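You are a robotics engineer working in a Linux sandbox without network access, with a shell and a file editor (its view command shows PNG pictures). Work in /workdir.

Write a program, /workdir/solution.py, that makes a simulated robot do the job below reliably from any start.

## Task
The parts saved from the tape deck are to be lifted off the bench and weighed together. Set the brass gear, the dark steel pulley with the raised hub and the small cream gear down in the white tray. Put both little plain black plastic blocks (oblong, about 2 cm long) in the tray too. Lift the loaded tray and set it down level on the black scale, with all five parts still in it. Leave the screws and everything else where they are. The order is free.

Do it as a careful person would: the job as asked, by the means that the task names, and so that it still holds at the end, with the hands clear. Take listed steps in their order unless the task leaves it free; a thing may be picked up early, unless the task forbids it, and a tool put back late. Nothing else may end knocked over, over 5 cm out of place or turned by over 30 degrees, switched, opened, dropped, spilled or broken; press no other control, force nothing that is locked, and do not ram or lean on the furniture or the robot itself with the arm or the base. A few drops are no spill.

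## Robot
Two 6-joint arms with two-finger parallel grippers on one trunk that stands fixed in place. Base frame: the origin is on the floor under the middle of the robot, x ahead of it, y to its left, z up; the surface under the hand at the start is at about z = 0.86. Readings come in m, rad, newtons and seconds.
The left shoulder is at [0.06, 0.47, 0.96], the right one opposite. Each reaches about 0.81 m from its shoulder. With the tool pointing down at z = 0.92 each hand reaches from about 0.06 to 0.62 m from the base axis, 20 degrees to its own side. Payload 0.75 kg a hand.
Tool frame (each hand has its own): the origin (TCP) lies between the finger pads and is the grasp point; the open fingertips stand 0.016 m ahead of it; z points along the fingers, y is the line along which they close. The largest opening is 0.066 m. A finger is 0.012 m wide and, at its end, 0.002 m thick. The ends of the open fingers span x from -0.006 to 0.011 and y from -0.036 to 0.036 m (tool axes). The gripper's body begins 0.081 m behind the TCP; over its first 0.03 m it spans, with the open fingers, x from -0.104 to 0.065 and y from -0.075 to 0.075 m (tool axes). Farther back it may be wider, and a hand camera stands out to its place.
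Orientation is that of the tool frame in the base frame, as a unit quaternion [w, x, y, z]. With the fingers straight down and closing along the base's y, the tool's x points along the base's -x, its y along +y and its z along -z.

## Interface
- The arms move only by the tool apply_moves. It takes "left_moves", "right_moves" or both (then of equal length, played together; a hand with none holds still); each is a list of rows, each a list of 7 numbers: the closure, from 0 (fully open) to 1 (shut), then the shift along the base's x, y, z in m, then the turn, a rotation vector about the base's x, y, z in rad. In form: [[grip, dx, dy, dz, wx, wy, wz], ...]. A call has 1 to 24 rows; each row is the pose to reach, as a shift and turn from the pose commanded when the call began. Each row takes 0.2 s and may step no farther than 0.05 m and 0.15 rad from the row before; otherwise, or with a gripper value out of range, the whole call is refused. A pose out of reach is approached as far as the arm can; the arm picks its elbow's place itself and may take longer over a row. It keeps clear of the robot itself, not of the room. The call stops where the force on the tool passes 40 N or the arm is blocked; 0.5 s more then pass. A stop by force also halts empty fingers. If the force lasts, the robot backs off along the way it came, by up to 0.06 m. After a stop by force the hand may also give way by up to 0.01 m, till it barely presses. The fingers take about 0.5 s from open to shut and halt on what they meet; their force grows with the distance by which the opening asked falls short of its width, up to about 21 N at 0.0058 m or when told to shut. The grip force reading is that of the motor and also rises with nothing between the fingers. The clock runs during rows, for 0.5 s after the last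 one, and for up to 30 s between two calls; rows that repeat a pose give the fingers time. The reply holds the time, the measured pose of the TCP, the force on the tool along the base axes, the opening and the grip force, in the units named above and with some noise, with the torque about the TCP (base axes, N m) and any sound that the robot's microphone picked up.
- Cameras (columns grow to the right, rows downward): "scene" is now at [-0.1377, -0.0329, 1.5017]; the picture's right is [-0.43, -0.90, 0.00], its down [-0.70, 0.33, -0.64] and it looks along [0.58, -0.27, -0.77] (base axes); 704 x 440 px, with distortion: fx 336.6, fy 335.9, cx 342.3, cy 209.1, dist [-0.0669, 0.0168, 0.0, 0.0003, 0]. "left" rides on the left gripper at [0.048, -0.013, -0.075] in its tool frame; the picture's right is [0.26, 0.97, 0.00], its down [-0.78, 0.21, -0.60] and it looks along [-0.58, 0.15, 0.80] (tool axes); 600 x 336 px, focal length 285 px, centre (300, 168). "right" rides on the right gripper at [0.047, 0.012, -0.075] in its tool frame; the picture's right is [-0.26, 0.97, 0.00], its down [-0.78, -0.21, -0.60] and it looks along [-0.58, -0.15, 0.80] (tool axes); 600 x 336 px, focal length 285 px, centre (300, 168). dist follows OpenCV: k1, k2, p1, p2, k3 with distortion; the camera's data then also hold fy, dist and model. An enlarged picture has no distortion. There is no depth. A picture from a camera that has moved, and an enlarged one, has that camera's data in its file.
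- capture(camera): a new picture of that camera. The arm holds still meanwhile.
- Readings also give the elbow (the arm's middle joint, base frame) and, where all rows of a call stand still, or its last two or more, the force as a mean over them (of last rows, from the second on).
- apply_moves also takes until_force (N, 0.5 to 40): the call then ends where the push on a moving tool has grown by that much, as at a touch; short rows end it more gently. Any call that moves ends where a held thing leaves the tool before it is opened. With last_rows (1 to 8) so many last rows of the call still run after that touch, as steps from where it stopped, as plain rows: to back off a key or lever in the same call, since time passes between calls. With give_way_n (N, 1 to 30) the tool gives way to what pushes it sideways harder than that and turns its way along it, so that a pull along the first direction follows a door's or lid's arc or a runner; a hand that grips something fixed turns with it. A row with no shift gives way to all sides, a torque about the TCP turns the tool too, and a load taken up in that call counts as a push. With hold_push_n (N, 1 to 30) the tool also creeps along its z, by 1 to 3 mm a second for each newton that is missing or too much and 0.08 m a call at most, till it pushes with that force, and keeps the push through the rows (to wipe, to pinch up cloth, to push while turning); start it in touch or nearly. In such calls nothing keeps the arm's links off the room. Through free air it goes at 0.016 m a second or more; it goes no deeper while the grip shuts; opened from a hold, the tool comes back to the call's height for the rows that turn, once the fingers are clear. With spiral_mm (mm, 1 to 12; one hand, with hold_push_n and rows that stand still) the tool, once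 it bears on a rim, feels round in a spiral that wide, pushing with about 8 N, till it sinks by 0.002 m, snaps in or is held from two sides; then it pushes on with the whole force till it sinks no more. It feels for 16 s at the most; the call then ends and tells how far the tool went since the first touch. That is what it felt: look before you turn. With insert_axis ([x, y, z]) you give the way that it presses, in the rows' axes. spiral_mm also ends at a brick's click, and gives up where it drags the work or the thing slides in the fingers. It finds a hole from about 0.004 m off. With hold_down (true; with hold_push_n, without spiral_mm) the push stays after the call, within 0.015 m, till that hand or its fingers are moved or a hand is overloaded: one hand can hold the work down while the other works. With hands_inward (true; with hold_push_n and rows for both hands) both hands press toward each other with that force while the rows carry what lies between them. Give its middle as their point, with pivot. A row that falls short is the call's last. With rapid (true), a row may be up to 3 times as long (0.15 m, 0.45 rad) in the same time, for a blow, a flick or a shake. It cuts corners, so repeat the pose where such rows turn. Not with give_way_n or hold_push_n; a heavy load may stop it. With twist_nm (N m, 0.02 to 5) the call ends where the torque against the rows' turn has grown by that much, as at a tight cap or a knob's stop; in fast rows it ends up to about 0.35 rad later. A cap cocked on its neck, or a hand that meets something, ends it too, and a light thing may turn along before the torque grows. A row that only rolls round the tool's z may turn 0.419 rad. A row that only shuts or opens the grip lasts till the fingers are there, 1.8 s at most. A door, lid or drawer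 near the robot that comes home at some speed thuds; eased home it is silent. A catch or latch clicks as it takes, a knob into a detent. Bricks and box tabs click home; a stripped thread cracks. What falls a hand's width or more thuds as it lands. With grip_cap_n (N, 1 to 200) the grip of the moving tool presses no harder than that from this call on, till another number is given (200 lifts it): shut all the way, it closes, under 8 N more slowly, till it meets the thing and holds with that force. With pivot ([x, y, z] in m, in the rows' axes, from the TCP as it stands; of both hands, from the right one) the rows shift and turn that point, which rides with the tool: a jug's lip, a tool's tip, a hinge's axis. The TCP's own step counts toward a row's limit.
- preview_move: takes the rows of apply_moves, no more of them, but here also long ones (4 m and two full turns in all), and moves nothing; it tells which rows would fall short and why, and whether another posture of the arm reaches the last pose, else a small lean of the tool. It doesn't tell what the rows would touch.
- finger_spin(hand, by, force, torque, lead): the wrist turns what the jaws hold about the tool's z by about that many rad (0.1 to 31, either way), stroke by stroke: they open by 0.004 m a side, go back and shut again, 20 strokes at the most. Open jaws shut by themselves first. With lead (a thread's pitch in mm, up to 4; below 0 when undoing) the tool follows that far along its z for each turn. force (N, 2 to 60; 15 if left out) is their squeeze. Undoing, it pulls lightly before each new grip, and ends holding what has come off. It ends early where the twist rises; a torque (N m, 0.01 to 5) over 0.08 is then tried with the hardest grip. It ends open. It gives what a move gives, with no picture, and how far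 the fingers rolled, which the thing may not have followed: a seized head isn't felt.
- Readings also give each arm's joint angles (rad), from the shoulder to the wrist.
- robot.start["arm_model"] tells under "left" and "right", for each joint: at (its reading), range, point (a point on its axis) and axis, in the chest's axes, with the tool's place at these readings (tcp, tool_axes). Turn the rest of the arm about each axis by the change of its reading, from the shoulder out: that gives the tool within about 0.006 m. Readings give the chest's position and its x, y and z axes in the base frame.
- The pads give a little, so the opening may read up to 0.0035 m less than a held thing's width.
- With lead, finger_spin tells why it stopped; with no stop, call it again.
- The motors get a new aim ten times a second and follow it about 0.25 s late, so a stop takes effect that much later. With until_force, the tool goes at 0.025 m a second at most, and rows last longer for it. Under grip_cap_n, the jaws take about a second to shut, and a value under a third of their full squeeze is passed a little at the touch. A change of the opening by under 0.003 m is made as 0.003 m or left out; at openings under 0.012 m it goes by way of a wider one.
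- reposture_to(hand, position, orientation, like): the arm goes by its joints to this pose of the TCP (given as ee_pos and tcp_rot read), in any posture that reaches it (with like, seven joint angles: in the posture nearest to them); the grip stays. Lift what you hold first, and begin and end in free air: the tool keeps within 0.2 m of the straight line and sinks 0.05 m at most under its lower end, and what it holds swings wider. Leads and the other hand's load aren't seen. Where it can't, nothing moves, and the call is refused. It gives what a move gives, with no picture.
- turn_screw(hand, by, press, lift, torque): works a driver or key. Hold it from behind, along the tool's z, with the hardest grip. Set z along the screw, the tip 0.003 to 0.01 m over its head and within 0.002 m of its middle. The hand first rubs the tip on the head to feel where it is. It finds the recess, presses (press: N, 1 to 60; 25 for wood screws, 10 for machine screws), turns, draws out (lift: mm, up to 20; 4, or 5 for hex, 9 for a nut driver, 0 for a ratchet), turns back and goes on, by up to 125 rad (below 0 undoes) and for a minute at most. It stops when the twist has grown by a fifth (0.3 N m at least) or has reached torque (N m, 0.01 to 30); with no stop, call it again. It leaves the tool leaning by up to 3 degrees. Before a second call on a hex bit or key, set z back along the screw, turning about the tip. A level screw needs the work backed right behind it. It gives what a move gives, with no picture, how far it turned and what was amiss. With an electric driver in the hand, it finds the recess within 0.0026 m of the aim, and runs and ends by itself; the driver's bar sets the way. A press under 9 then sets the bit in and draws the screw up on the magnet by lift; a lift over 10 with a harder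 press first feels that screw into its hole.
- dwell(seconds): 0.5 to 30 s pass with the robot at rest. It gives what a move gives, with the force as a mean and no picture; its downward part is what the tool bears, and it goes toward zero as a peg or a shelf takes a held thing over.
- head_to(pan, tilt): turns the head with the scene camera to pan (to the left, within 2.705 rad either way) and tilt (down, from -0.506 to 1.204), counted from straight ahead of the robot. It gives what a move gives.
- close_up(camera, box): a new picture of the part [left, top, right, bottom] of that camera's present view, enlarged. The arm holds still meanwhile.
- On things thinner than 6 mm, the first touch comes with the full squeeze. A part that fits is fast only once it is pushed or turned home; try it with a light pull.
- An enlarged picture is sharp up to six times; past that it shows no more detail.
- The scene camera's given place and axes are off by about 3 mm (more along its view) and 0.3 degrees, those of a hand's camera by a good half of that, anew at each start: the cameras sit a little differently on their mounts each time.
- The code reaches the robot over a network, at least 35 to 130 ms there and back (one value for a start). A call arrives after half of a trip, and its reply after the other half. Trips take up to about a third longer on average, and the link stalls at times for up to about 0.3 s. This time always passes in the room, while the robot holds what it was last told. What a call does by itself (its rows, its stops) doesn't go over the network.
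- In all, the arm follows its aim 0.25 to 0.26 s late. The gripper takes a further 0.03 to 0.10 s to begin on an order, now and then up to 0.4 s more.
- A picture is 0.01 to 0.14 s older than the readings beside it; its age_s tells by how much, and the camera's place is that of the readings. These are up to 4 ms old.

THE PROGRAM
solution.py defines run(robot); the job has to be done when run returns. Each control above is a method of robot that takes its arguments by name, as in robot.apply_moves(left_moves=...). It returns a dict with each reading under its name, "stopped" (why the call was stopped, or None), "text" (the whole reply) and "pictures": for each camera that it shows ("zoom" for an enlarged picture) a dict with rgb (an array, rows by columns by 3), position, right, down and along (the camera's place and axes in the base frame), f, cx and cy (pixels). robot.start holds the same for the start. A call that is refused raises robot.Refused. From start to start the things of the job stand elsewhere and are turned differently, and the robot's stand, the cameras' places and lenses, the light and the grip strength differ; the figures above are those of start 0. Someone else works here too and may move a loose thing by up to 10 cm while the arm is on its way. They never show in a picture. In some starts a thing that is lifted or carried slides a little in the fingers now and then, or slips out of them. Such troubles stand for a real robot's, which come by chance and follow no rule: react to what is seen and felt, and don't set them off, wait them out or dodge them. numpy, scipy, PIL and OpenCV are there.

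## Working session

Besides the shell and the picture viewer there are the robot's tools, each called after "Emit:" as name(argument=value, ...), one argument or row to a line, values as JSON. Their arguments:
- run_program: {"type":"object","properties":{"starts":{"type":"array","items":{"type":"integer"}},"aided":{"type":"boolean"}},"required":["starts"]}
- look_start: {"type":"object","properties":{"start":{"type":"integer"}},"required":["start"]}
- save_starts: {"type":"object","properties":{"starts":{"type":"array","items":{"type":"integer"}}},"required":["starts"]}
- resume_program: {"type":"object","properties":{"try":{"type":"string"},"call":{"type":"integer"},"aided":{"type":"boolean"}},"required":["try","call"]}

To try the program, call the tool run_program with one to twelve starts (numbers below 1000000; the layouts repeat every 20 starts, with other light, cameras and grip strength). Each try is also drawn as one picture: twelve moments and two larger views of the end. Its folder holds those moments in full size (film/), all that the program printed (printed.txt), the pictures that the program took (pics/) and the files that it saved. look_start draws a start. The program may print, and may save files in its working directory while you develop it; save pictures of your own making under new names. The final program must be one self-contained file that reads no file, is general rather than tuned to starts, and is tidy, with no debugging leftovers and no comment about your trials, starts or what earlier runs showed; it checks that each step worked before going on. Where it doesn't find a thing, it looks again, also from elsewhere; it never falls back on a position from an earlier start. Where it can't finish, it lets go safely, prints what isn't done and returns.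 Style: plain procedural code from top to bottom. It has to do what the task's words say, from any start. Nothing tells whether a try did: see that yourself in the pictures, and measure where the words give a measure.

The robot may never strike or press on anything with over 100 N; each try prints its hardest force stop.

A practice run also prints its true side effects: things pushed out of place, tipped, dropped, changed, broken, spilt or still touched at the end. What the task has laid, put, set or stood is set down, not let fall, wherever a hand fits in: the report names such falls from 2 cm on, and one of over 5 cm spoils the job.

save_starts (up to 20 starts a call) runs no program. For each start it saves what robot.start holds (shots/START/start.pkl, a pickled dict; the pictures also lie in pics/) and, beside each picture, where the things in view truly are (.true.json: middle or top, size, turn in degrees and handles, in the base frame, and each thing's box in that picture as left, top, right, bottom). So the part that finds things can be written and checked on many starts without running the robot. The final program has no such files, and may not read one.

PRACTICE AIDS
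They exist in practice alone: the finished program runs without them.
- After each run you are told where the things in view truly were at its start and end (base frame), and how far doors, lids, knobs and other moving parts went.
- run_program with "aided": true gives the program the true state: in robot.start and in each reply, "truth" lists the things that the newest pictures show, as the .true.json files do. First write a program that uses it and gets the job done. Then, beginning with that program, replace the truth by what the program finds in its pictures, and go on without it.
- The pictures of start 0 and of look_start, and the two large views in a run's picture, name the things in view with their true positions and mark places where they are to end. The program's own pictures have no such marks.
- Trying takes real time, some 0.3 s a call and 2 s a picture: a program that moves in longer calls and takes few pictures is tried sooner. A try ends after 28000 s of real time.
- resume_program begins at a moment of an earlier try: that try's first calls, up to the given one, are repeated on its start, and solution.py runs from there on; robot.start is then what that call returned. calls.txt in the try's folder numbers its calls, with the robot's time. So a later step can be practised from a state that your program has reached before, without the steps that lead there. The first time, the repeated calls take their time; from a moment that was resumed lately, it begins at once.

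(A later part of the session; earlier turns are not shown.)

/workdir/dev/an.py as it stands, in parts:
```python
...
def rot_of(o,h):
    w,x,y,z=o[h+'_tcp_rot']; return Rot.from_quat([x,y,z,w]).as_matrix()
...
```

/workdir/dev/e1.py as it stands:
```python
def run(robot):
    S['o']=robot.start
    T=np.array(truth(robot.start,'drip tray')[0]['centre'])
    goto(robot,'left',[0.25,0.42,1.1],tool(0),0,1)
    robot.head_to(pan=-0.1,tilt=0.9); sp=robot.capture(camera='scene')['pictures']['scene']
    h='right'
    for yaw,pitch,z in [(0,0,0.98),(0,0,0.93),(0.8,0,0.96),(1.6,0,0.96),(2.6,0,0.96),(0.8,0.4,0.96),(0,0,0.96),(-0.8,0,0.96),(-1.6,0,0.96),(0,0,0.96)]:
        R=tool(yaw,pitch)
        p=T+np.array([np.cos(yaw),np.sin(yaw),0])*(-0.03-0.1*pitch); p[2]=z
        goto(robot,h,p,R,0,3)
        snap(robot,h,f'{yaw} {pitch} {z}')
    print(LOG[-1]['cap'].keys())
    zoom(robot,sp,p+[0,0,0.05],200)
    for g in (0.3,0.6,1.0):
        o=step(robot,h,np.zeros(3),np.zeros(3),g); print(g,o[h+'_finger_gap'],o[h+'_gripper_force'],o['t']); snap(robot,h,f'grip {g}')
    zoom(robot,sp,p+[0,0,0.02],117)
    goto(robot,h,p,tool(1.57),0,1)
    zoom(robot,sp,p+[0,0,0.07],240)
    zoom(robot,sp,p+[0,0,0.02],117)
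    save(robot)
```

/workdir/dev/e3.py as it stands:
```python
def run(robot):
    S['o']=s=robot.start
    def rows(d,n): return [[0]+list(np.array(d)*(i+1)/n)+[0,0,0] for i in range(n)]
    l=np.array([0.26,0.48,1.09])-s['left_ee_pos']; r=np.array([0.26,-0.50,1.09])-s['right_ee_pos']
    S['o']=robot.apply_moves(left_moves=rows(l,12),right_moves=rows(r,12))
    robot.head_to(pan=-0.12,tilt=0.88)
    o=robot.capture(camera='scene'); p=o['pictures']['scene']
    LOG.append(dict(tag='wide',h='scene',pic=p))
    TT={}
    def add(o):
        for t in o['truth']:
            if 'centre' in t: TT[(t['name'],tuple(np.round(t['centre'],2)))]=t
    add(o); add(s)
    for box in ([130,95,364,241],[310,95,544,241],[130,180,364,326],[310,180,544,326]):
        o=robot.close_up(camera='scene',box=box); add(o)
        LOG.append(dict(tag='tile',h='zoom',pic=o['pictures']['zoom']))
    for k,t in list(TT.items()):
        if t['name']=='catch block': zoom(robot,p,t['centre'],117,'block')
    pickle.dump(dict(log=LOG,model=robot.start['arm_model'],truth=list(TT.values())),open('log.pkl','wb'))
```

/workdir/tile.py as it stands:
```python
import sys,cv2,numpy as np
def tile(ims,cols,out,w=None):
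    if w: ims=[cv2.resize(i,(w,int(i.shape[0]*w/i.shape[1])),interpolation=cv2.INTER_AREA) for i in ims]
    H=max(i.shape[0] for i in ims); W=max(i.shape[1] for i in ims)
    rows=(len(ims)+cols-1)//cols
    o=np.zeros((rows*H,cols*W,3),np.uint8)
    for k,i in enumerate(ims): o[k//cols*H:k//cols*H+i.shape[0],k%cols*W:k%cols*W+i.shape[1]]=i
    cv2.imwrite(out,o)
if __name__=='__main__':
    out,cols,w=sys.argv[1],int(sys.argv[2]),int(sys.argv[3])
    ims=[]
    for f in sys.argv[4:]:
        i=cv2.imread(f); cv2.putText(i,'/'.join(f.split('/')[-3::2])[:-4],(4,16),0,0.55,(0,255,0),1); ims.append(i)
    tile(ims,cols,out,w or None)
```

View /tmp/t.png

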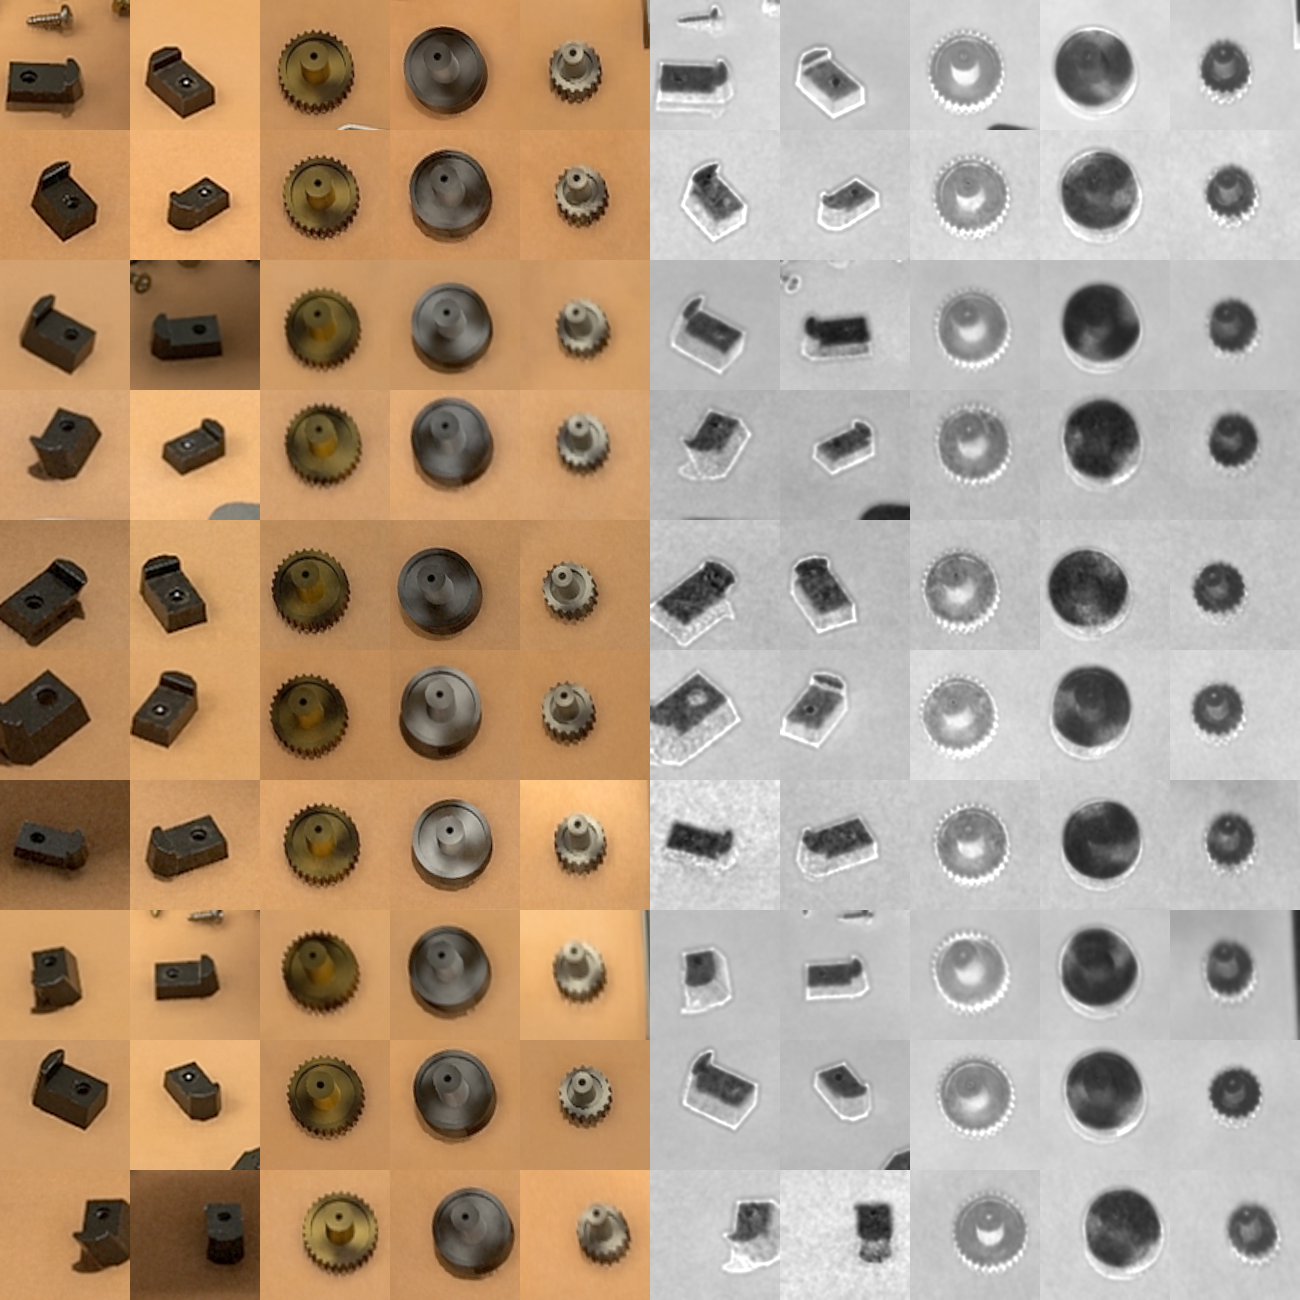

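```bash
cd /workdir; cat > dev/vis.py <<'E'
import cv2
import numpy as np
from scipy import ndimage
from scipy.optimize import least_squares
from scipy.spatial.transform import Rotation

BENCH_Z = 0.86
UP = np.array([0.0, 0.0, 1.0])

# The top view of the bench: its near right corner, its size in cells, and the size of a cell.
MAP_ORIGIN = np.array([0.12, -0.70])
MAP_CELLS = (620, 1160)
CELL = 0.001

# Every thing is a stack of rounded slabs: (length, width, corner radius, bottom, top).
SLABS = {
    "gear": [(0.036, 0.036, 0.018, 0.0, 0.005), (0.012, 0.012, 0.006, 0.0, 0.012)],
    "pulley": [(0.039, 0.039, 0.0195, 0.0, 0.006), (0.013, 0.013, 0.0065, 0.0, 0.014)],
    "pinion": [(0.025, 0.025, 0.0125, 0.0, 0.006), (0.010, 0.010, 0.005, 0.0, 0.013)],
    "block": [(0.0165, 0.0095, 0.001, 0.0, 0.0065)],
    "tray": [(0.170, 0.120, 0.010, 0.0, 0.016)],
    "scale": [(0.220, 0.170, 0.016, 0.013, 0.018)],
}


def turn(angle):
    return Rotation.from_rotvec(UP * angle).as_matrix()


def solid(kind, place, yaw):
    """Corner points of a thing that stands at a place."""
    angles = (np.arange(32) + 0.5) * np.pi / 16
    ring = np.column_stack([np.cos(angles), np.sin(angles)])
    points = []
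    for length, width, radius, bottom, top in SLABS[kind]:
        flat = np.sign(ring) * [length / 2 - radius, width / 2 - radius] + radius * ring
        points += [np.column_stack([flat, np.full(32, z)]) for z in (bottom, top)]
    return np.vstack(points) @ turn(yaw).T + place


def project(view, points):
    local = (points - view["position"]) @ np.column_stack([view["right"], view["down"], view["along"]])
    return view["f"] * local[..., :2] / np.maximum(local[..., 2:], 0.005) + [view["cx"], view["cy"]]


def sample(image, pixels):
    """Values of a one-channel image at pixels; NaN outside it."""
    return ndimage.map_coordinates(image, [pixels[..., 1], pixels[..., 0]], order=1, cval=np.nan)


def warmth(rgb):
    """High on the orange bench, lit or shaded, and low on the things that lie on it."""
    smooth = cv2.GaussianBlur(rgb.astype(np.float32), (0, 0), 0.9)
    return np.log(np.maximum(smooth[..., 0] - smooth[..., 1], 0) + 0.06 * smooth[..., 0] + 6)


def silhouette(view, points, count):
    """Points spread along the outline of a convex solid, and the outward normals in the picture."""
    pixels = project(view, points)
    order = cv2.convexHull(pixels.astype(np.float32), returnPoints=False)[:, 0]
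    order = np.append(order, order[0])
    sides = np.diff(points[order], axis=0)
    along = np.append(0, np.cumsum(np.linalg.norm(sides, axis=1)))
    marks = (np.arange(count) + 0.5) * along[-1] / count
    spread = np.column_stack([np.interp(marks, along, points[order, k]) for k in range(3)])
    tangent = np.diff(pixels[order], axis=0)[np.searchsorted(along, marks) - 1]
    normals = np.column_stack([tangent[:, 1], -tangent[:, 0]])
    return spread, normals / np.linalg.norm(normals, axis=1, keepdims=True)


def contrast(image, pixels, normals, width=1.5):
    """How much the image rises from just inside to just outside an outline."""
    return np.nan_to_num(sample(image, pixels + width * normals) - sample(image, pixels - width * normals))


def fit(view, image, kind, place, yaw, reach, swing):
    """Slide and turn a thing's outline onto the edges of a picture.

    Gives the place, the yaw and the share of the outline that lies on an edge."""
    grid = np.stack(np.meshgrid(np.linspace(-1, 1, 9), np.linspace(-1, 1, 9), [0]), -1).reshape(-1, 3)
    pixel = np.linalg.norm(place - view["position"]) / view["f"]
    while True:
        width = max(1.5, reach / 4 / pixel)
        soft = cv2.GaussianBlur(image, (0, 0), width / 3)
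        best = None
        for angle in yaw + (np.linspace(-swing, swing, 9) if swing else np.zeros(1)):
            points, normals = silhouette(view, solid(kind, place, angle), 64)
            rise = contrast(soft, project(view, points + reach * grid[:, None]), normals, width)
            score = np.tanh(rise / 0.6).mean(axis=1)
            k = score.argmax()
            if best is None or score[k] > best[0]:
                best = score[k], place + reach * grid[k], angle, (rise[k] > 0.2).mean()
        _, place, yaw, share = best
        if reach / 4 < 0.6 * pixel:
            return place, yaw, share
        reach, swing = reach / 2, swing / 2


def top_view(views, z):
    """The pictures of the scene camera laid flat on a level plane; rows run along x."""
    cells = np.stack(np.meshgrid(*map(np.arange, MAP_CELLS), indexing="ij"), -1)
    points = np.dstack([MAP_ORIGIN + CELL * cells, np.full(MAP_CELLS, z)])
    flat, depth = np.zeros(MAP_CELLS + (3,), np.uint8), np.zeros(MAP_CELLS)
    for view in views:
        pixels = project(view, points).astype(np.float32)
        inside = margin(view, pixels)
        better = inside > depth
        flat[better] = cv2.remap(view["rgb"], pixels, None, cv2.INTER_LINEAR)[better]
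        depth[better] = inside[better]
    return flat


def margin(view, pixels):
    """Distance of pixels from the border of a picture."""
    size = np.array(view["rgb"].shape[1::-1]) - 1
    return np.minimum(pixels, size - pixels).min(axis=-1)


def footprint(kind, yaw, cell, grow=0.0):
    """Mask of a thing's footprint, in a square of cells about its middle."""
    length, width, radius = SLABS[kind][0][:3]
    half = int(0.75 * np.hypot(length, width) / cell) + 3
    grid = cell * np.stack(np.meshgrid(*[np.arange(-half, half + 1)] * 2, indexing="ij"), -1)
    beyond = np.abs(grid @ turn(yaw)[:2, :2]) - [length / 2 - radius, width / 2 - radius]
    return np.linalg.norm(np.maximum(beyond, 0), axis=-1) <= radius + grow


def candidates(likeness, kind, yaws, shrink, count):
    """The places and yaws where a thing's footprint fits a likeness map best."""
    small = cv2.blur(likeness.astype(np.float32), (shrink, shrink))[::shrink, ::shrink]
    cell, width = CELL * shrink, SLABS[kind][0][1]
    scores = []
    for yaw in yaws:
        core = footprint(kind, yaw, cell)
        ring = footprint(kind, yaw, cell, 0.005 + width / 12) & ~footprint(kind, yaw, cell, 0.002)
        scores.append(cv2.filter2D(small, -1, core / core.sum() - ring / ring.sum()))
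    best = np.max(scores, axis=0)
    peaks = np.argwhere(best == ndimage.maximum_filter(best, int(1.5 * width / cell)))
    peaks = peaks[np.argsort(-best[tuple(peaks.T)])[:count]]
    return [(best[i, j], np.append(MAP_ORIGIN + cell * np.array([i, j]), BENCH_Z),
             yaws[np.argmax([s[i, j] for s in scores])]) for i, j in peaks]
E
cat > /tmp/d.py <<'E'
import sys,glob,time,pickle; sys.path.insert(0,'/workdir/dev')
from vis import *
from an import tile
np.set_printoptions(suppress=True,linewidth=200)
NM={'gear':'brass gear','pulley':'drive pulley','pinion':'nylon pinion','block':'catch block','tray':'drip tray','scale':'parts scale'}
ims=[]
for r in sorted(glob.glob('/workdir/runs/005_*')):
    t0=time.time()
    D=pickle.load(open(r+'/log.pkl','rb'))
    tl=[e['pic'] for e in D['log'] if e['tag']=='tile']
    flat=top_view(tl,BENCH_Z+0.003)
    w=warmth(flat); 
    bg=cv2.morphologyEx(cv2.GaussianBlur(w,(0,0),1.5),cv2.MORPH_CLOSE,np.ones((51,51)))
    like=np.clip((bg-w-0.15)/0.5,0,1)
    bg2=cv2.morphologyEx(cv2.GaussianBlur(w,(0,0),1.),cv2.MORPH_CLOSE,np.ones((21,21)))
    like2=np.clip((bg2-w-0.15)/0.7,0,1)
    ims.append(np.repeat((255*like[::-1,::-1]).astype(np.uint8)[...,None],3,2))
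    print(r[-3:])
    for kind in ('gear','pulley','pinion','block'):
        T=np.array([t['centre'][:2]+[t['yaw']] for t in D['truth'] if t['name']==NM[kind]])
        s=''
        for sc,pl,yaw in candidates(like2 if kind=='block' else like,kind,np.arange(8)*np.pi/8 if kind=='block' else [0],1,4):
            v=max(tl,key=lambda v:margin(v,project(v,pl)))
            pl,yaw,sh=fit(v,warmth(v['rgb']),kind,pl,yaw,0.004,0.5*(kind=='block'))
            d=pl[:2]-T[:,:2]; k=np.linalg.norm(d,axis=1).argmin()
            ok=np.linalg.norm(d[k])<0.015
            s+=' | %s%.2f %.2f'%('*'*ok,sc,sh)+(' %s'%np.round(d[k]*1000).astype(int) if ok else ' @%s'%np.round(pl[:2]*100).astype(int))+(' %d'%((np.degrees(yaw)-T[k,2]+90)%180-90) if ok and kind=='block' else '')
        print('  ',kind,s)
print(time.time()-t0)
tile(ims[5:9],2,'/tmp/t.png',640)
E
python3 /tmp/d.py
```

```text
100Traceback (most recent call last):
  File "/tmp/d.py", line 27, in <module>
    s+=' | %s%.2f %.2f'%('*'*ok,sc,sh)+(' %s'%np.round(d[k]*1000).astype(int) if ok else ' @%s'%np.round(pl[:2]*100).astype(int))+(' %d'%((np.degrees(yaw)-T[k,2]+90)%180-90) if ok and kind=='block' else '')
                         ~~~^~~
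TypeError: can't multiply sequence by non-int of type 'numpy.bool'
```

View /tmp/t.png

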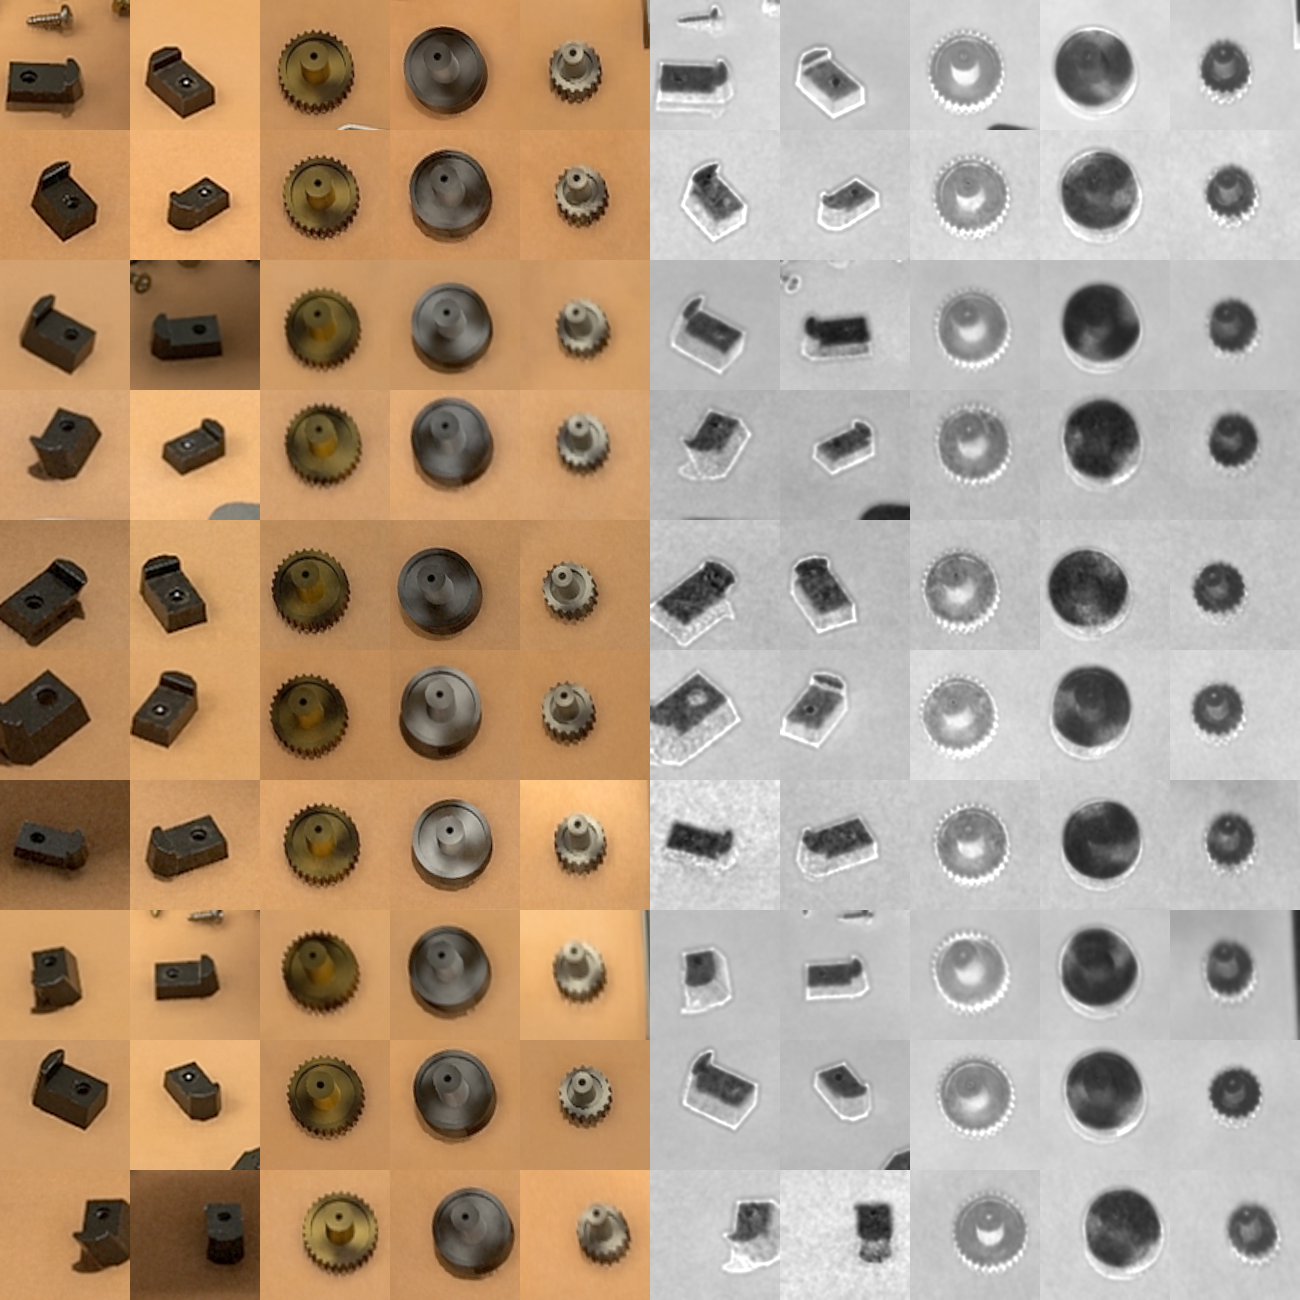

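```bash
cd /workdir; sed -i "s/ok=np.linalg.norm(d\[k\])<0.015/ok=bool(np.linalg.norm(d[k])<0.015)/" /tmp/d.py; python3 /tmp/d.py
```

```text
100
   gear  | *0.91 1.00 [-4  5] | 0.90 0.48 @[62 -6] | 0.84 0.77 @[56 -8] | 0.70 0.00 @[ 68 -71]
   pulley  | 0.98 1.00 @[38  7] | *0.89 1.00 [-3  5] | 0.82 0.59 @[56 -8] | 0.81 0.81 @[ 59 -22]
   pinion  | *0.91 1.00 [-4  5] | 0.90 0.50 @[ 71 -50] | 0.66 0.39 @[ 26 -34] | 0.61 0.55 @[ 67 -45]
   block  | *0.91 1.00 [-4  5] -6 | *0.88 0.95 [-4  5] 1 | 0.78 0.50 @[ 69 -33] | 0.78 0.77 @[ 53 -60]
101
   gear  | *0.92 1.00 [-1  2] | 0.90 0.55 @[63 -1] | 0.83 0.83 @[56 -3] | 0.69 0.00 @[ 48 -70]
   pulley  | 0.98 1.00 @[31 11] | *0.86 1.00 [0 2] | 0.82 0.66 @[56 -3] | 0.80 0.91 @[ 59 -18]
   pinion  | *0.92 1.00 [-1  2] | 0.90 0.53 @[ 71 -45] | 0.63 0.58 @[ 66 -39] | 0.62 0.47 @[40 -3]
   block  | *0.93 1.00 [-3  1] 5 | *0.93 0.98 [-1  1] -10 | 0.83 0.00 @[ 50 -69] | 0.79 1.00 @[ 72 -39]
104
   gear  | *0.95 1.00 [-2  2] | 0.88 0.48 @[62 -1] | 0.84 0.81 @[56 -3] | 0.68 0.95 @[ 59 -18]
   pulley  | 0.98 1.00 @[36 17] | *0.89 1.00 [-1  2] | 0.82 0.64 @[56 -3] | 0.81 0.88 @[ 59 -17]
   pinion  | *0.94 1.00 [-2  1] | 0.88 0.52 @[ 71 -45] | 0.63 0.58 @[ 66 -39] | 0.61 1.00 @[63 -1]
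   block  | *0.90 1.00 [-3  3] -5 | *0.89 1.00 [-3  3] -1 | 0.80 1.00 @[ 72 -39] | 0.79 0.20 @[ 53 -69]
105
   gear  | 0.90 0.56 @[63 -1] | *0.89 1.00 [5 1] | 0.83 0.81 @[57 -3] | 0.70 0.00 @[ 50 -70]
   pulley  | 0.97 1.00 @[38 14] | *0.86 1.00 [6 2] | 0.83 0.70 @[57 -3] | 0.80 0.89 @[ 60 -18]
   pinion  | *0.90 1.00 [6 1] | 0.72 0.53 @[ 72 -45] | 0.64 0.56 @[ 67 -40] | 0.61 0.47 @[61 31]
   block  | *0.95 1.00 [3 1] 2 | *0.90 1.00 [5 0] 10 | 0.82 0.00 @[ 52 -70] | 0.78 0.52 @[ 70 -29]
106
   gear  | 0.92 0.47 @[63 -1] | *0.90 1.00 [-3  7] | 0.82 0.78 @[56 -3] | 0.67 0.42 @[ 59 -55]
   pulley  | 0.99 0.98 @[39 17] | *0.85 1.00 [-4  7] | 0.83 0.64 @[56 -3] | 0.79 0.84 @[ 59 -17]
   pinion  | *0.92 1.00 [-3  7] | 0.82 0.50 @[ 72 -45] | 0.64 0.55 @[ 67 -39] | 0.62 0.41 @[60 31]
   block  | *0.94 0.98 [-3  5] 3 | *0.87 1.00 [-1  6] -3 | 0.83 0.50 @[ 70 -28] | 0.77 0.94 @[ 73 -39]
108
   gear  | 0.91 0.45 @[63 -6] | *0.90 1.00 [-1  8] | 0.83 0.80 @[56 -8] | 0.71 0.25 @[ 74 -50]
   pulley  | 0.99 0.92 @[31 19] | 0.82 0.64 @[57 -8] | *0.82 1.00 [1 8] | 0.79 0.84 @[ 60 -22]
   pinion  | *0.91 1.00 [1 8] | 0.70 0.48 @[ 73 -50] | 0.66 0.42 @[ 21 -40] | 0.62 0.47 @[ 68 -45]
   block  | *0.94 1.00 [0 6] 2 | *0.87 1.00 [5 6] 6 | 0.80 0.50 @[ 70 -33] | 0.77 0.94 @[ 74 -44]
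109
   gear  | *0.92 1.00 [0 2] | 0.90 0.50 @[63 -6] | 0.83 0.80 @[56 -8] | 0.67 0.94 @[24  8]
   pulley  | 0.97 0.98 @[38 12] | *0.89 0.98 [1 1] | 0.82 0.61 @[56 -8] | 0.81 0.89 @[ 60 -22]
   pinion  | *0.91 1.00 [0 3] | 0.75 0.50 @[ 72 -50] | 0.63 0.53 @[ 67 -44] | 0.61 0.45 @[ 37 -15]
   block  | *0.94 1.00 [1 3] -2 | *0.88 0.89 [0 4] 8 | 0.82 0.27 @[ 61 -69] | 0.81 0.52 @[ 70 -33]
113
   gear  | *0.92 1.00 [2 2] | 0.88 0.56 @[68  4] | 0.85 0.84 @[61  2] | 0.71 0.48 @[21 40]
   pulley  | 0.97 0.94 @[42 27] | *0.87 1.00 [2 3] | 0.83 0.73 @[61  2] | 0.80 0.91 @[ 64 -12]
   pinion  | *0.92 1.00 [1 3] | 0.61 0.69 @[ 72 -35] | 0.61 1.00 @[68  4] | 0.59 0.00 @[13 40]
   block  | *0.95 1.00 [1 4] 0 | *0.88 1.00 [0 4] 3 | 0.83 0.00 @[ 44 -71] | 0.75 0.00 @[27 46]
115
   gear  | *0.91 1.00 [4 0] | 0.91 0.53 @[63 -1] | 0.83 0.83 @[57 -3] | 0.71 0.25 @[ 74 -45]
   pulley  | 0.97 0.98 @[24 18] | *0.86 1.00 [5 0] | 0.83 0.69 @[57 -3] | 0.80 0.94 @[ 60 -18]
   pinion  | *0.94 1.00 [4 0] | 0.71 0.53 @[ 73 -45] | 0.62 0.45 @[61 31] | 0.62 0.56 @[ 68 -39]
   block  | *0.94 1.00 [7 0] -1 | *0.91 1.00 [5 0] -7 | 0.84 0.20 @[ 55 -69] | 0.81 0.55 @[ 70 -29]
116
   gear  | *0.92 1.00 [ 1 -7] | 0.90 0.52 @[68  3] | 0.85 0.81 @[61  1] | 0.68 0.34 @[54 23]
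   pulley  | 0.95 1.00 @[40  3] | *0.88 1.00 [ 1 -9] | 0.83 0.64 @[61  1] | 0.80 0.91 @[ 65 -14]
   pinion  | *0.89 1.00 [ 0 -9] | 0.63 0.64 @[ 73 -36] | 0.61 0.31 @[ 26 -38] | 0.60 1.00 @[68  3]
   block  | *0.97 1.00 [ 0 -8] 0 | *0.91 1.00 [ 1 -7] -2 | 0.82 0.00 @[ 55 -70] | 0.76 0.70 @[ 63 -70]
0.787407636642456
```

```bash
cd /workdir; cat >> dev/vis.py <<'E'


def colours(view, kind, place, yaw):
    """Colours of the pixels within a thing's outline, and of those just round it."""
    pixels = project(view, solid(kind, place, yaw))
    mask = np.ones(view["rgb"].shape[:2], np.uint8)
    cv2.fillConvexPoly(mask, cv2.convexHull(np.int32(np.round(pixels))), 0)
    off = cv2.distanceTransform(mask, cv2.DIST_L2, 3) * np.linalg.norm(place - view["position"]) / view["f"]
    within = cv2.erode(1 - mask, np.ones((3, 3))) > 0
    return view["rgb"][within].astype(float), view["rgb"][(off > 0.0025) & (off < 0.006)].astype(float)
E
cat > /tmp/d.py <<'E'
import sys,glob,time,pickle,collections; sys.path.insert(0,'/workdir/dev')
from vis import *
from an import tile
np.set_printoptions(suppress=True,linewidth=200,precision=2)
NM={'gear':'brass gear','pulley':'drive pulley','pinion':'nylon pinion','block':'catch block','tray':'drip tray','scale':'parts scale'}
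R=collections.defaultdict(list)
for r in sorted(glob.glob('/workdir/runs/005_*')):
    D=pickle.load(open(r+'/log.pkl','rb'))
    tl=[e['pic'] for e in D['log'] if e['tag']=='tile']
    flat=top_view(tl,BENCH_Z+0.003)
    w=warmth(flat); 
    bg=cv2.morphologyEx(cv2.GaussianBlur(w,(0,0),1.5),cv2.MORPH_CLOSE,np.ones((51,51)))
    like=np.clip((bg-w-0.15)/0.5,0,1)
    bg2=cv2.morphologyEx(cv2.GaussianBlur(w,(0,0),1.),cv2.MORPH_CLOSE,np.ones((21,21)))
    like2=np.clip((bg2-w-0.15)/0.7,0,1)
    uj=[t['centre'] for t in D['truth'] if t['name']=='universal joint'][0]
    off=np.round((np.array(uj[:2])-[0.556,-0.141])/0.05)*0.05
    for kind in ('gear','pulley','pinion','block'):
        for sc,pl,yaw in candidates(like2 if kind=='block' else like,kind,np.arange(8)*np.pi/8 if kind=='block' else [0],1,30 if kind=='block' else 6):
            v=max(tl,key=lambda v:margin(v,project(v,pl)))
            if margin(v,project(v,pl))<10 or pl[1]<-0.45: continue
            im=warmth(v['rgb'])
            pl,yaw,sh=fit(v,im,kind,pl,yaw,0.004,0.5*(kind=='block'))
            if sh<0.7: continue
            nm=[k for k in ('gear','pulley','pinion','block') for t in D['truth'] if t['name']==NM[k] and np.linalg.norm(pl[:2]-t['centre'][:2])<0.015]
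            nm=nm[0] if nm else str(np.round((pl[:2]-off)/0.03).astype(int)*3)
            a,b=colours(v,kind,pl,yaw)
            if len(a)==0: continue
            m=np.median(a,0); n=np.median(b,0)
            pts,nr=silhouette(v,solid(kind,pl,yaw),64); rise=contrast(im,project(v,pts),nr)
            wb=b[:,0]-b[:,1]
            R[kind,nm].append([sc,sh,np.tanh(rise/0.6).mean(),np.quantile(a[:,1],.75)/n[0],np.quantile(a[:,0],.9)/n[0],(m[1]-m[2])/(m[1]+m[2]+10),(n[0]-n[1])/(n[0]+n[1]),(n[1]-n[2])/(n[1]+n[2]),(wb>0.55*np.quantile(wb,.7)).mean()])
print('                       like  share edge  G75/R  R90/R yellow ringRG ringGB clear')
for k in sorted(R):
    a=np.array(R[k]); print('%-7s %-10s %2d'%(*k,len(a)),' '.join('%.2f-%.2f'%(x,y) for x,y in zip(a.min(0),a.max(0))))
E
python3 /tmp/d.py
```

```text
                       like  share edge  G75/R  R90/R yellow ringRG ringGB clear
block   [ 27 -15]   1 0.60-0.60 0.70-0.70 0.53-0.53 0.86-0.86 1.11-1.11 0.08-0.08 0.20-0.20 0.24-0.24 0.48-0.48
block   [ 33 -18]   1 0.56-0.56 0.72-0.72 0.58-0.58 0.62-0.62 0.83-0.83 0.08-0.08 0.18-0.18 0.26-0.26 0.54-0.54
block   [ 42 -42]   1 0.57-0.57 0.73-0.73 0.55-0.55 0.26-0.26 0.46-0.46 0.03-0.03 0.03-0.03 0.26-0.26 0.36-0.36
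block   [ 45 -15]   1 0.49-0.49 0.78-0.78 0.49-0.49 0.66-0.66 1.11-1.11 0.09-0.09 0.19-0.19 0.24-0.24 0.51-0.51
block   [ 51 -12]   2 0.53-0.64 0.83-0.86 0.54-0.57 0.45-0.48 0.78-0.84 0.21-0.29 0.20-0.22 0.27-0.29 0.79-0.80
block   [ 54 -12]   8 0.53-0.69 0.73-0.91 0.45-0.58 0.30-0.45 0.64-0.94 0.24-0.31 0.18-0.24 0.26-0.32 0.72-0.77
block   [ 54 -15]   5 0.53-0.57 0.80-0.83 0.53-0.55 0.47-0.61 0.91-1.09 0.17-0.29 0.20-0.24 0.28-0.33 0.57-0.76
block   [ 54 -30]  10 0.65-0.68 0.70-0.78 0.54-0.60 0.11-0.16 0.28-0.42 0.27-0.41 0.21-0.25 0.25-0.31 0.71-0.76
block   [ 57 -12]   3 0.67-0.70 0.81-0.88 0.54-0.57 0.34-0.37 0.65-0.68 0.24-0.28 0.19-0.20 0.26-0.30 0.70-0.77
block   [ 57 -15]  13 0.52-0.66 0.77-0.94 0.59-0.82 0.22-0.48 0.27-0.77 0.13-0.28 0.17-0.22 0.22-0.28 0.52-0.72
block   [ 66 -39]   1 0.57-0.57 0.83-0.83 0.57-0.57 0.22-0.22 0.66-0.66 0.24-0.24 0.48-0.48 0.26-0.26 0.48-0.48
block   [ 72 -39]   7 0.65-0.80 0.91-1.00 0.68-0.78 0.59-0.65 0.81-0.90 0.19-0.33 0.43-0.46 0.20-0.27 0.96-1.00
block   [ 72 -42]   4 0.64-0.77 1.00-1.00 0.82-0.84 0.58-0.62 0.78-0.80 0.23-0.27 0.43-0.46 0.21-0.26 1.00-1.00
block   [ 72 -45]   5 0.62-0.67 1.00-1.00 0.96-0.96 0.36-0.42 0.59-0.70 0.06-0.13 0.44-0.47 0.24-0.27 1.00-1.00
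block   [ 75 -39]   2 0.77-0.77 0.94-1.00 0.72-0.77 0.57-0.63 0.82-0.86 0.19-0.23 0.45-0.46 0.25-0.27 1.00-1.00
block   [ 75 -42]   1 0.66-0.66 1.00-1.00 0.83-0.83 0.61-0.61 0.80-0.80 0.23-0.23 0.45-0.45 0.25-0.25 1.00-1.00
block   [33 -6]     1 0.54-0.54 0.78-0.78 0.55-0.55 0.45-0.45 0.79-0.79 0.11-0.11 0.20-0.20 0.28-0.28 0.53-0.53
block   [36 -9]     2 0.57-0.62 0.75-0.81 0.55-0.60 0.44-0.45 0.73-0.82 0.05-0.08 0.17-0.20 0.23-0.28 0.48-0.53
block   [39 -3]     1 0.62-0.62 0.83-0.83 0.55-0.55 0.44-0.44 0.84-0.84 0.10-0.10 0.21-0.21 0.28-0.28 0.51-0.51
block   [48  0]     1 0.57-0.57 0.70-0.70 0.60-0.60 0.83-0.83 0.86-0.86 0.07-0.07 0.14-0.14 0.25-0.25 0.55-0.55
block   [48  3]     1 0.57-0.57 0.70-0.70 0.56-0.56 0.87-0.87 0.90-0.90 0.05-0.05 0.12-0.12 0.23-0.23 0.54-0.54
block   [48  9]     5 0.58-0.70 0.77-0.84 0.64-0.66 0.80-0.89 0.84-0.92 0.03-0.07 0.03-0.08 0.22-0.26 0.52-0.55
block   [51 -6]     4 0.57-0.60 0.72-0.78 0.46-0.50 0.51-0.56 0.85-0.93 0.25-0.30 0.18-0.19 0.26-0.29 0.82-0.88
block   [54 -6]     9 0.55-0.67 0.70-0.83 0.44-0.57 0.40-0.54 0.90-0.98 0.25-0.36 0.18-0.22 0.25-0.30 0.79-0.83
block   [54 -9]     1 0.66-0.66 0.78-0.78 0.50-0.50 0.45-0.45 0.95-0.95 0.33-0.33 0.20-0.20 0.28-0.28 0.80-0.80
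block   [57 -3]     8 0.63-0.71 0.73-0.84 0.59-0.68 0.52-0.76 0.51-0.78 -0.01-0.02 0.11-0.21 0.13-0.24 0.51-0.65
block   [57 -6]     1 0.63-0.63 0.77-0.77 0.69-0.69 0.52-0.52 0.52-0.52 0.01-0.01 0.20-0.20 0.22-0.22 0.60-0.60
block   block      20 0.87-0.97 0.89-1.00 0.58-0.86 0.12-0.47 0.23-0.84 0.15-0.37 0.18-0.28 0.23-0.38 1.00-1.00
block   gear        3 0.63-0.67 0.72-0.75 0.52-0.55 0.16-0.26 0.36-0.48 0.35-0.39 0.20-0.24 0.28-0.34 0.56-0.59
block   pinion      5 0.50-0.59 0.70-0.77 0.41-0.60 0.48-0.72 0.73-0.89 0.10-0.17 0.17-0.20 0.24-0.30 0.56-0.69
gear    [ 60 -18]   1 0.68-0.68 0.95-0.95 0.75-0.75 0.46-0.46 0.49-0.49 0.07-0.07 0.17-0.17 0.26-0.26 0.88-0.88
gear    [57 -3]    10 0.82-0.85 0.77-0.84 0.59-0.67 0.46-0.49 0.78-1.00 -0.01-0.04 0.18-0.21 0.26-0.31 0.98-1.00
gear    gear       10 0.89-0.95 1.00-1.00 0.71-0.82 0.23-0.52 0.41-0.77 0.35-0.53 0.19-0.23 0.25-0.32 1.00-1.00
gear    pulley      3 0.66-0.67 0.94-1.00 0.65-0.78 0.39-0.73 0.51-0.89 0.05-0.08 0.21-0.22 0.27-0.29 0.84-0.90
pinion  [63  0]     7 0.58-0.61 0.86-1.00 0.73-0.84 0.39-0.42 0.46-0.48 0.03-0.07 0.18-0.22 0.21-0.25 0.93-0.99
pinion  [63 -3]     2 0.59-0.60 1.00-1.00 0.80-0.83 0.41-0.42 0.48-0.48 0.03-0.05 0.18-0.20 0.20-0.22 0.99-0.99
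pinion  pinion     10 0.89-0.94 1.00-1.00 0.78-0.84 0.54-0.71 0.78-0.92 0.08-0.17 0.19-0.23 0.25-0.32 1.00-1.00
pulley  [ 60 -18]  10 0.79-0.81 0.81-0.94 0.63-0.71 0.42-0.45 0.51-0.56 0.06-0.10 0.18-0.21 0.25-0.30 0.91-0.93
pulley  [57 -3]     2 0.83-0.83 0.70-0.73 0.48-0.50 0.48-0.50 1.01-1.02 0.03-0.06 0.18-0.19 0.26-0.29 1.00-1.00
pulley  gear       10 0.95-0.99 0.92-1.00 0.56-0.65 0.25-0.51 0.45-0.76 0.34-0.51 0.19-0.23 0.25-0.32 1.00-1.00
pulley  pulley     10 0.82-0.89 0.98-1.00 0.78-0.89 0.30-0.69 0.40-0.85 0.05-0.10 0.19-0.24 0.25-0.31 1.00-1.00
```

```bash
cd /workdir; cat > /tmp/f.py <<'E'
import sys,glob,time,pickle,collections; sys.path.insert(0,'/workdir/dev')
from vis import *
from an import tile,rot_of
np.set_printoptions(suppress=True,linewidth=200,precision=2)
V=[]
for i in range(20):
    s=pickle.load(open(f'/workdir/shots/{i}/start.pkl','rb'))
    for h in ('right','left'):
        p=dict(s['pictures'][h]); R=rot_of(s,h); t=np.array(s[h+'_ee_pos'])
        p['position']=R.T@(p['position']-t)
        for k in ('right','down','along'): p[k]=R.T@p[k]
        if h=='left':
            m=np.array([1,-1,1]); p['position']=p['position']*m; p['right']=-p['right']*m; p['down']=p['down']*m; p['along']=p['along']*m; p['rgb']=p['rgb'][:,::-1].copy(); p['cx']=599-p['cx']
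        p['img']=np.log(cv2.GaussianBlur(p['rgb'][...,0].astype(np.float32),(0,0),0.8)+10); p['h']=h
        V.append(p)
p=V[0]
mask=(p['img']<np.log(100)).astype(np.uint8)
P=[]
for (cx,cy),y in (((207,135),-0.033),((390,88),0.033)):
    roi=np.zeros_like(mask); cv2.circle(roi,(cx,cy),32,1,-1)
    c=max(cv2.findContours(mask*roi,cv2.RETR_EXTERNAL,cv2.CHAIN_APPROX_NONE)[0],key=len)
    a=cv2.approxPolyDP(c,1.0,True)[:,0]; 
    d=(a[:,0:1]-p['cx'])/p['f']*p['right']+(a[:,1:]-p['cy'])/p['f']*p['down']+p['along']
    q=p['position']+d*((0.016-p['position'][2])/d[:,2:])
    print(np.c_[a,q*1000])
im=cv2.resize(p['rgb'][50:190,160:440,::-1],None,fx=3,fy=3,interpolation=cv2.INTER_CUBIC); cv2.imwrite('/tmp/t.png',(255*(im/255.)**0.6).astype(np.uint8))
pickle.dump(V,open('/tmp/V.pkl','wb'))
E
python3 /tmp/f.py
```

```text
[[176.   140.     5.27 -45.69  16.  ]
 [180.   152.     0.08 -46.92  16.  ]
 [186.   159.    -3.47 -46.29  16.  ]
 [196.   165.    -7.1  -43.88  16.  ]
 [207.   167.    -9.11 -40.12  16.  ]
 [209.   166.    -8.86 -39.13  16.  ]
 [213.   148.    -1.49 -33.94  16.  ]
 [202.   127.     7.77 -33.89  16.  ]]
[[421.    81.     4.96  42.43  16.  ]
 [396.    79.     7.7   34.63  16.  ]
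 [389.    80.     7.95  32.42  16.  ]
 [391.   106.    -1.4   32.41  16.  ]
 [398.   118.    -6.64  34.47  16.  ]
 [407.   115.    -6.27  37.58  16.  ]
 [417.   105.    -3.3   41.03  16.  ]
 [421.    95.     0.05  42.39  16.  ]]
```

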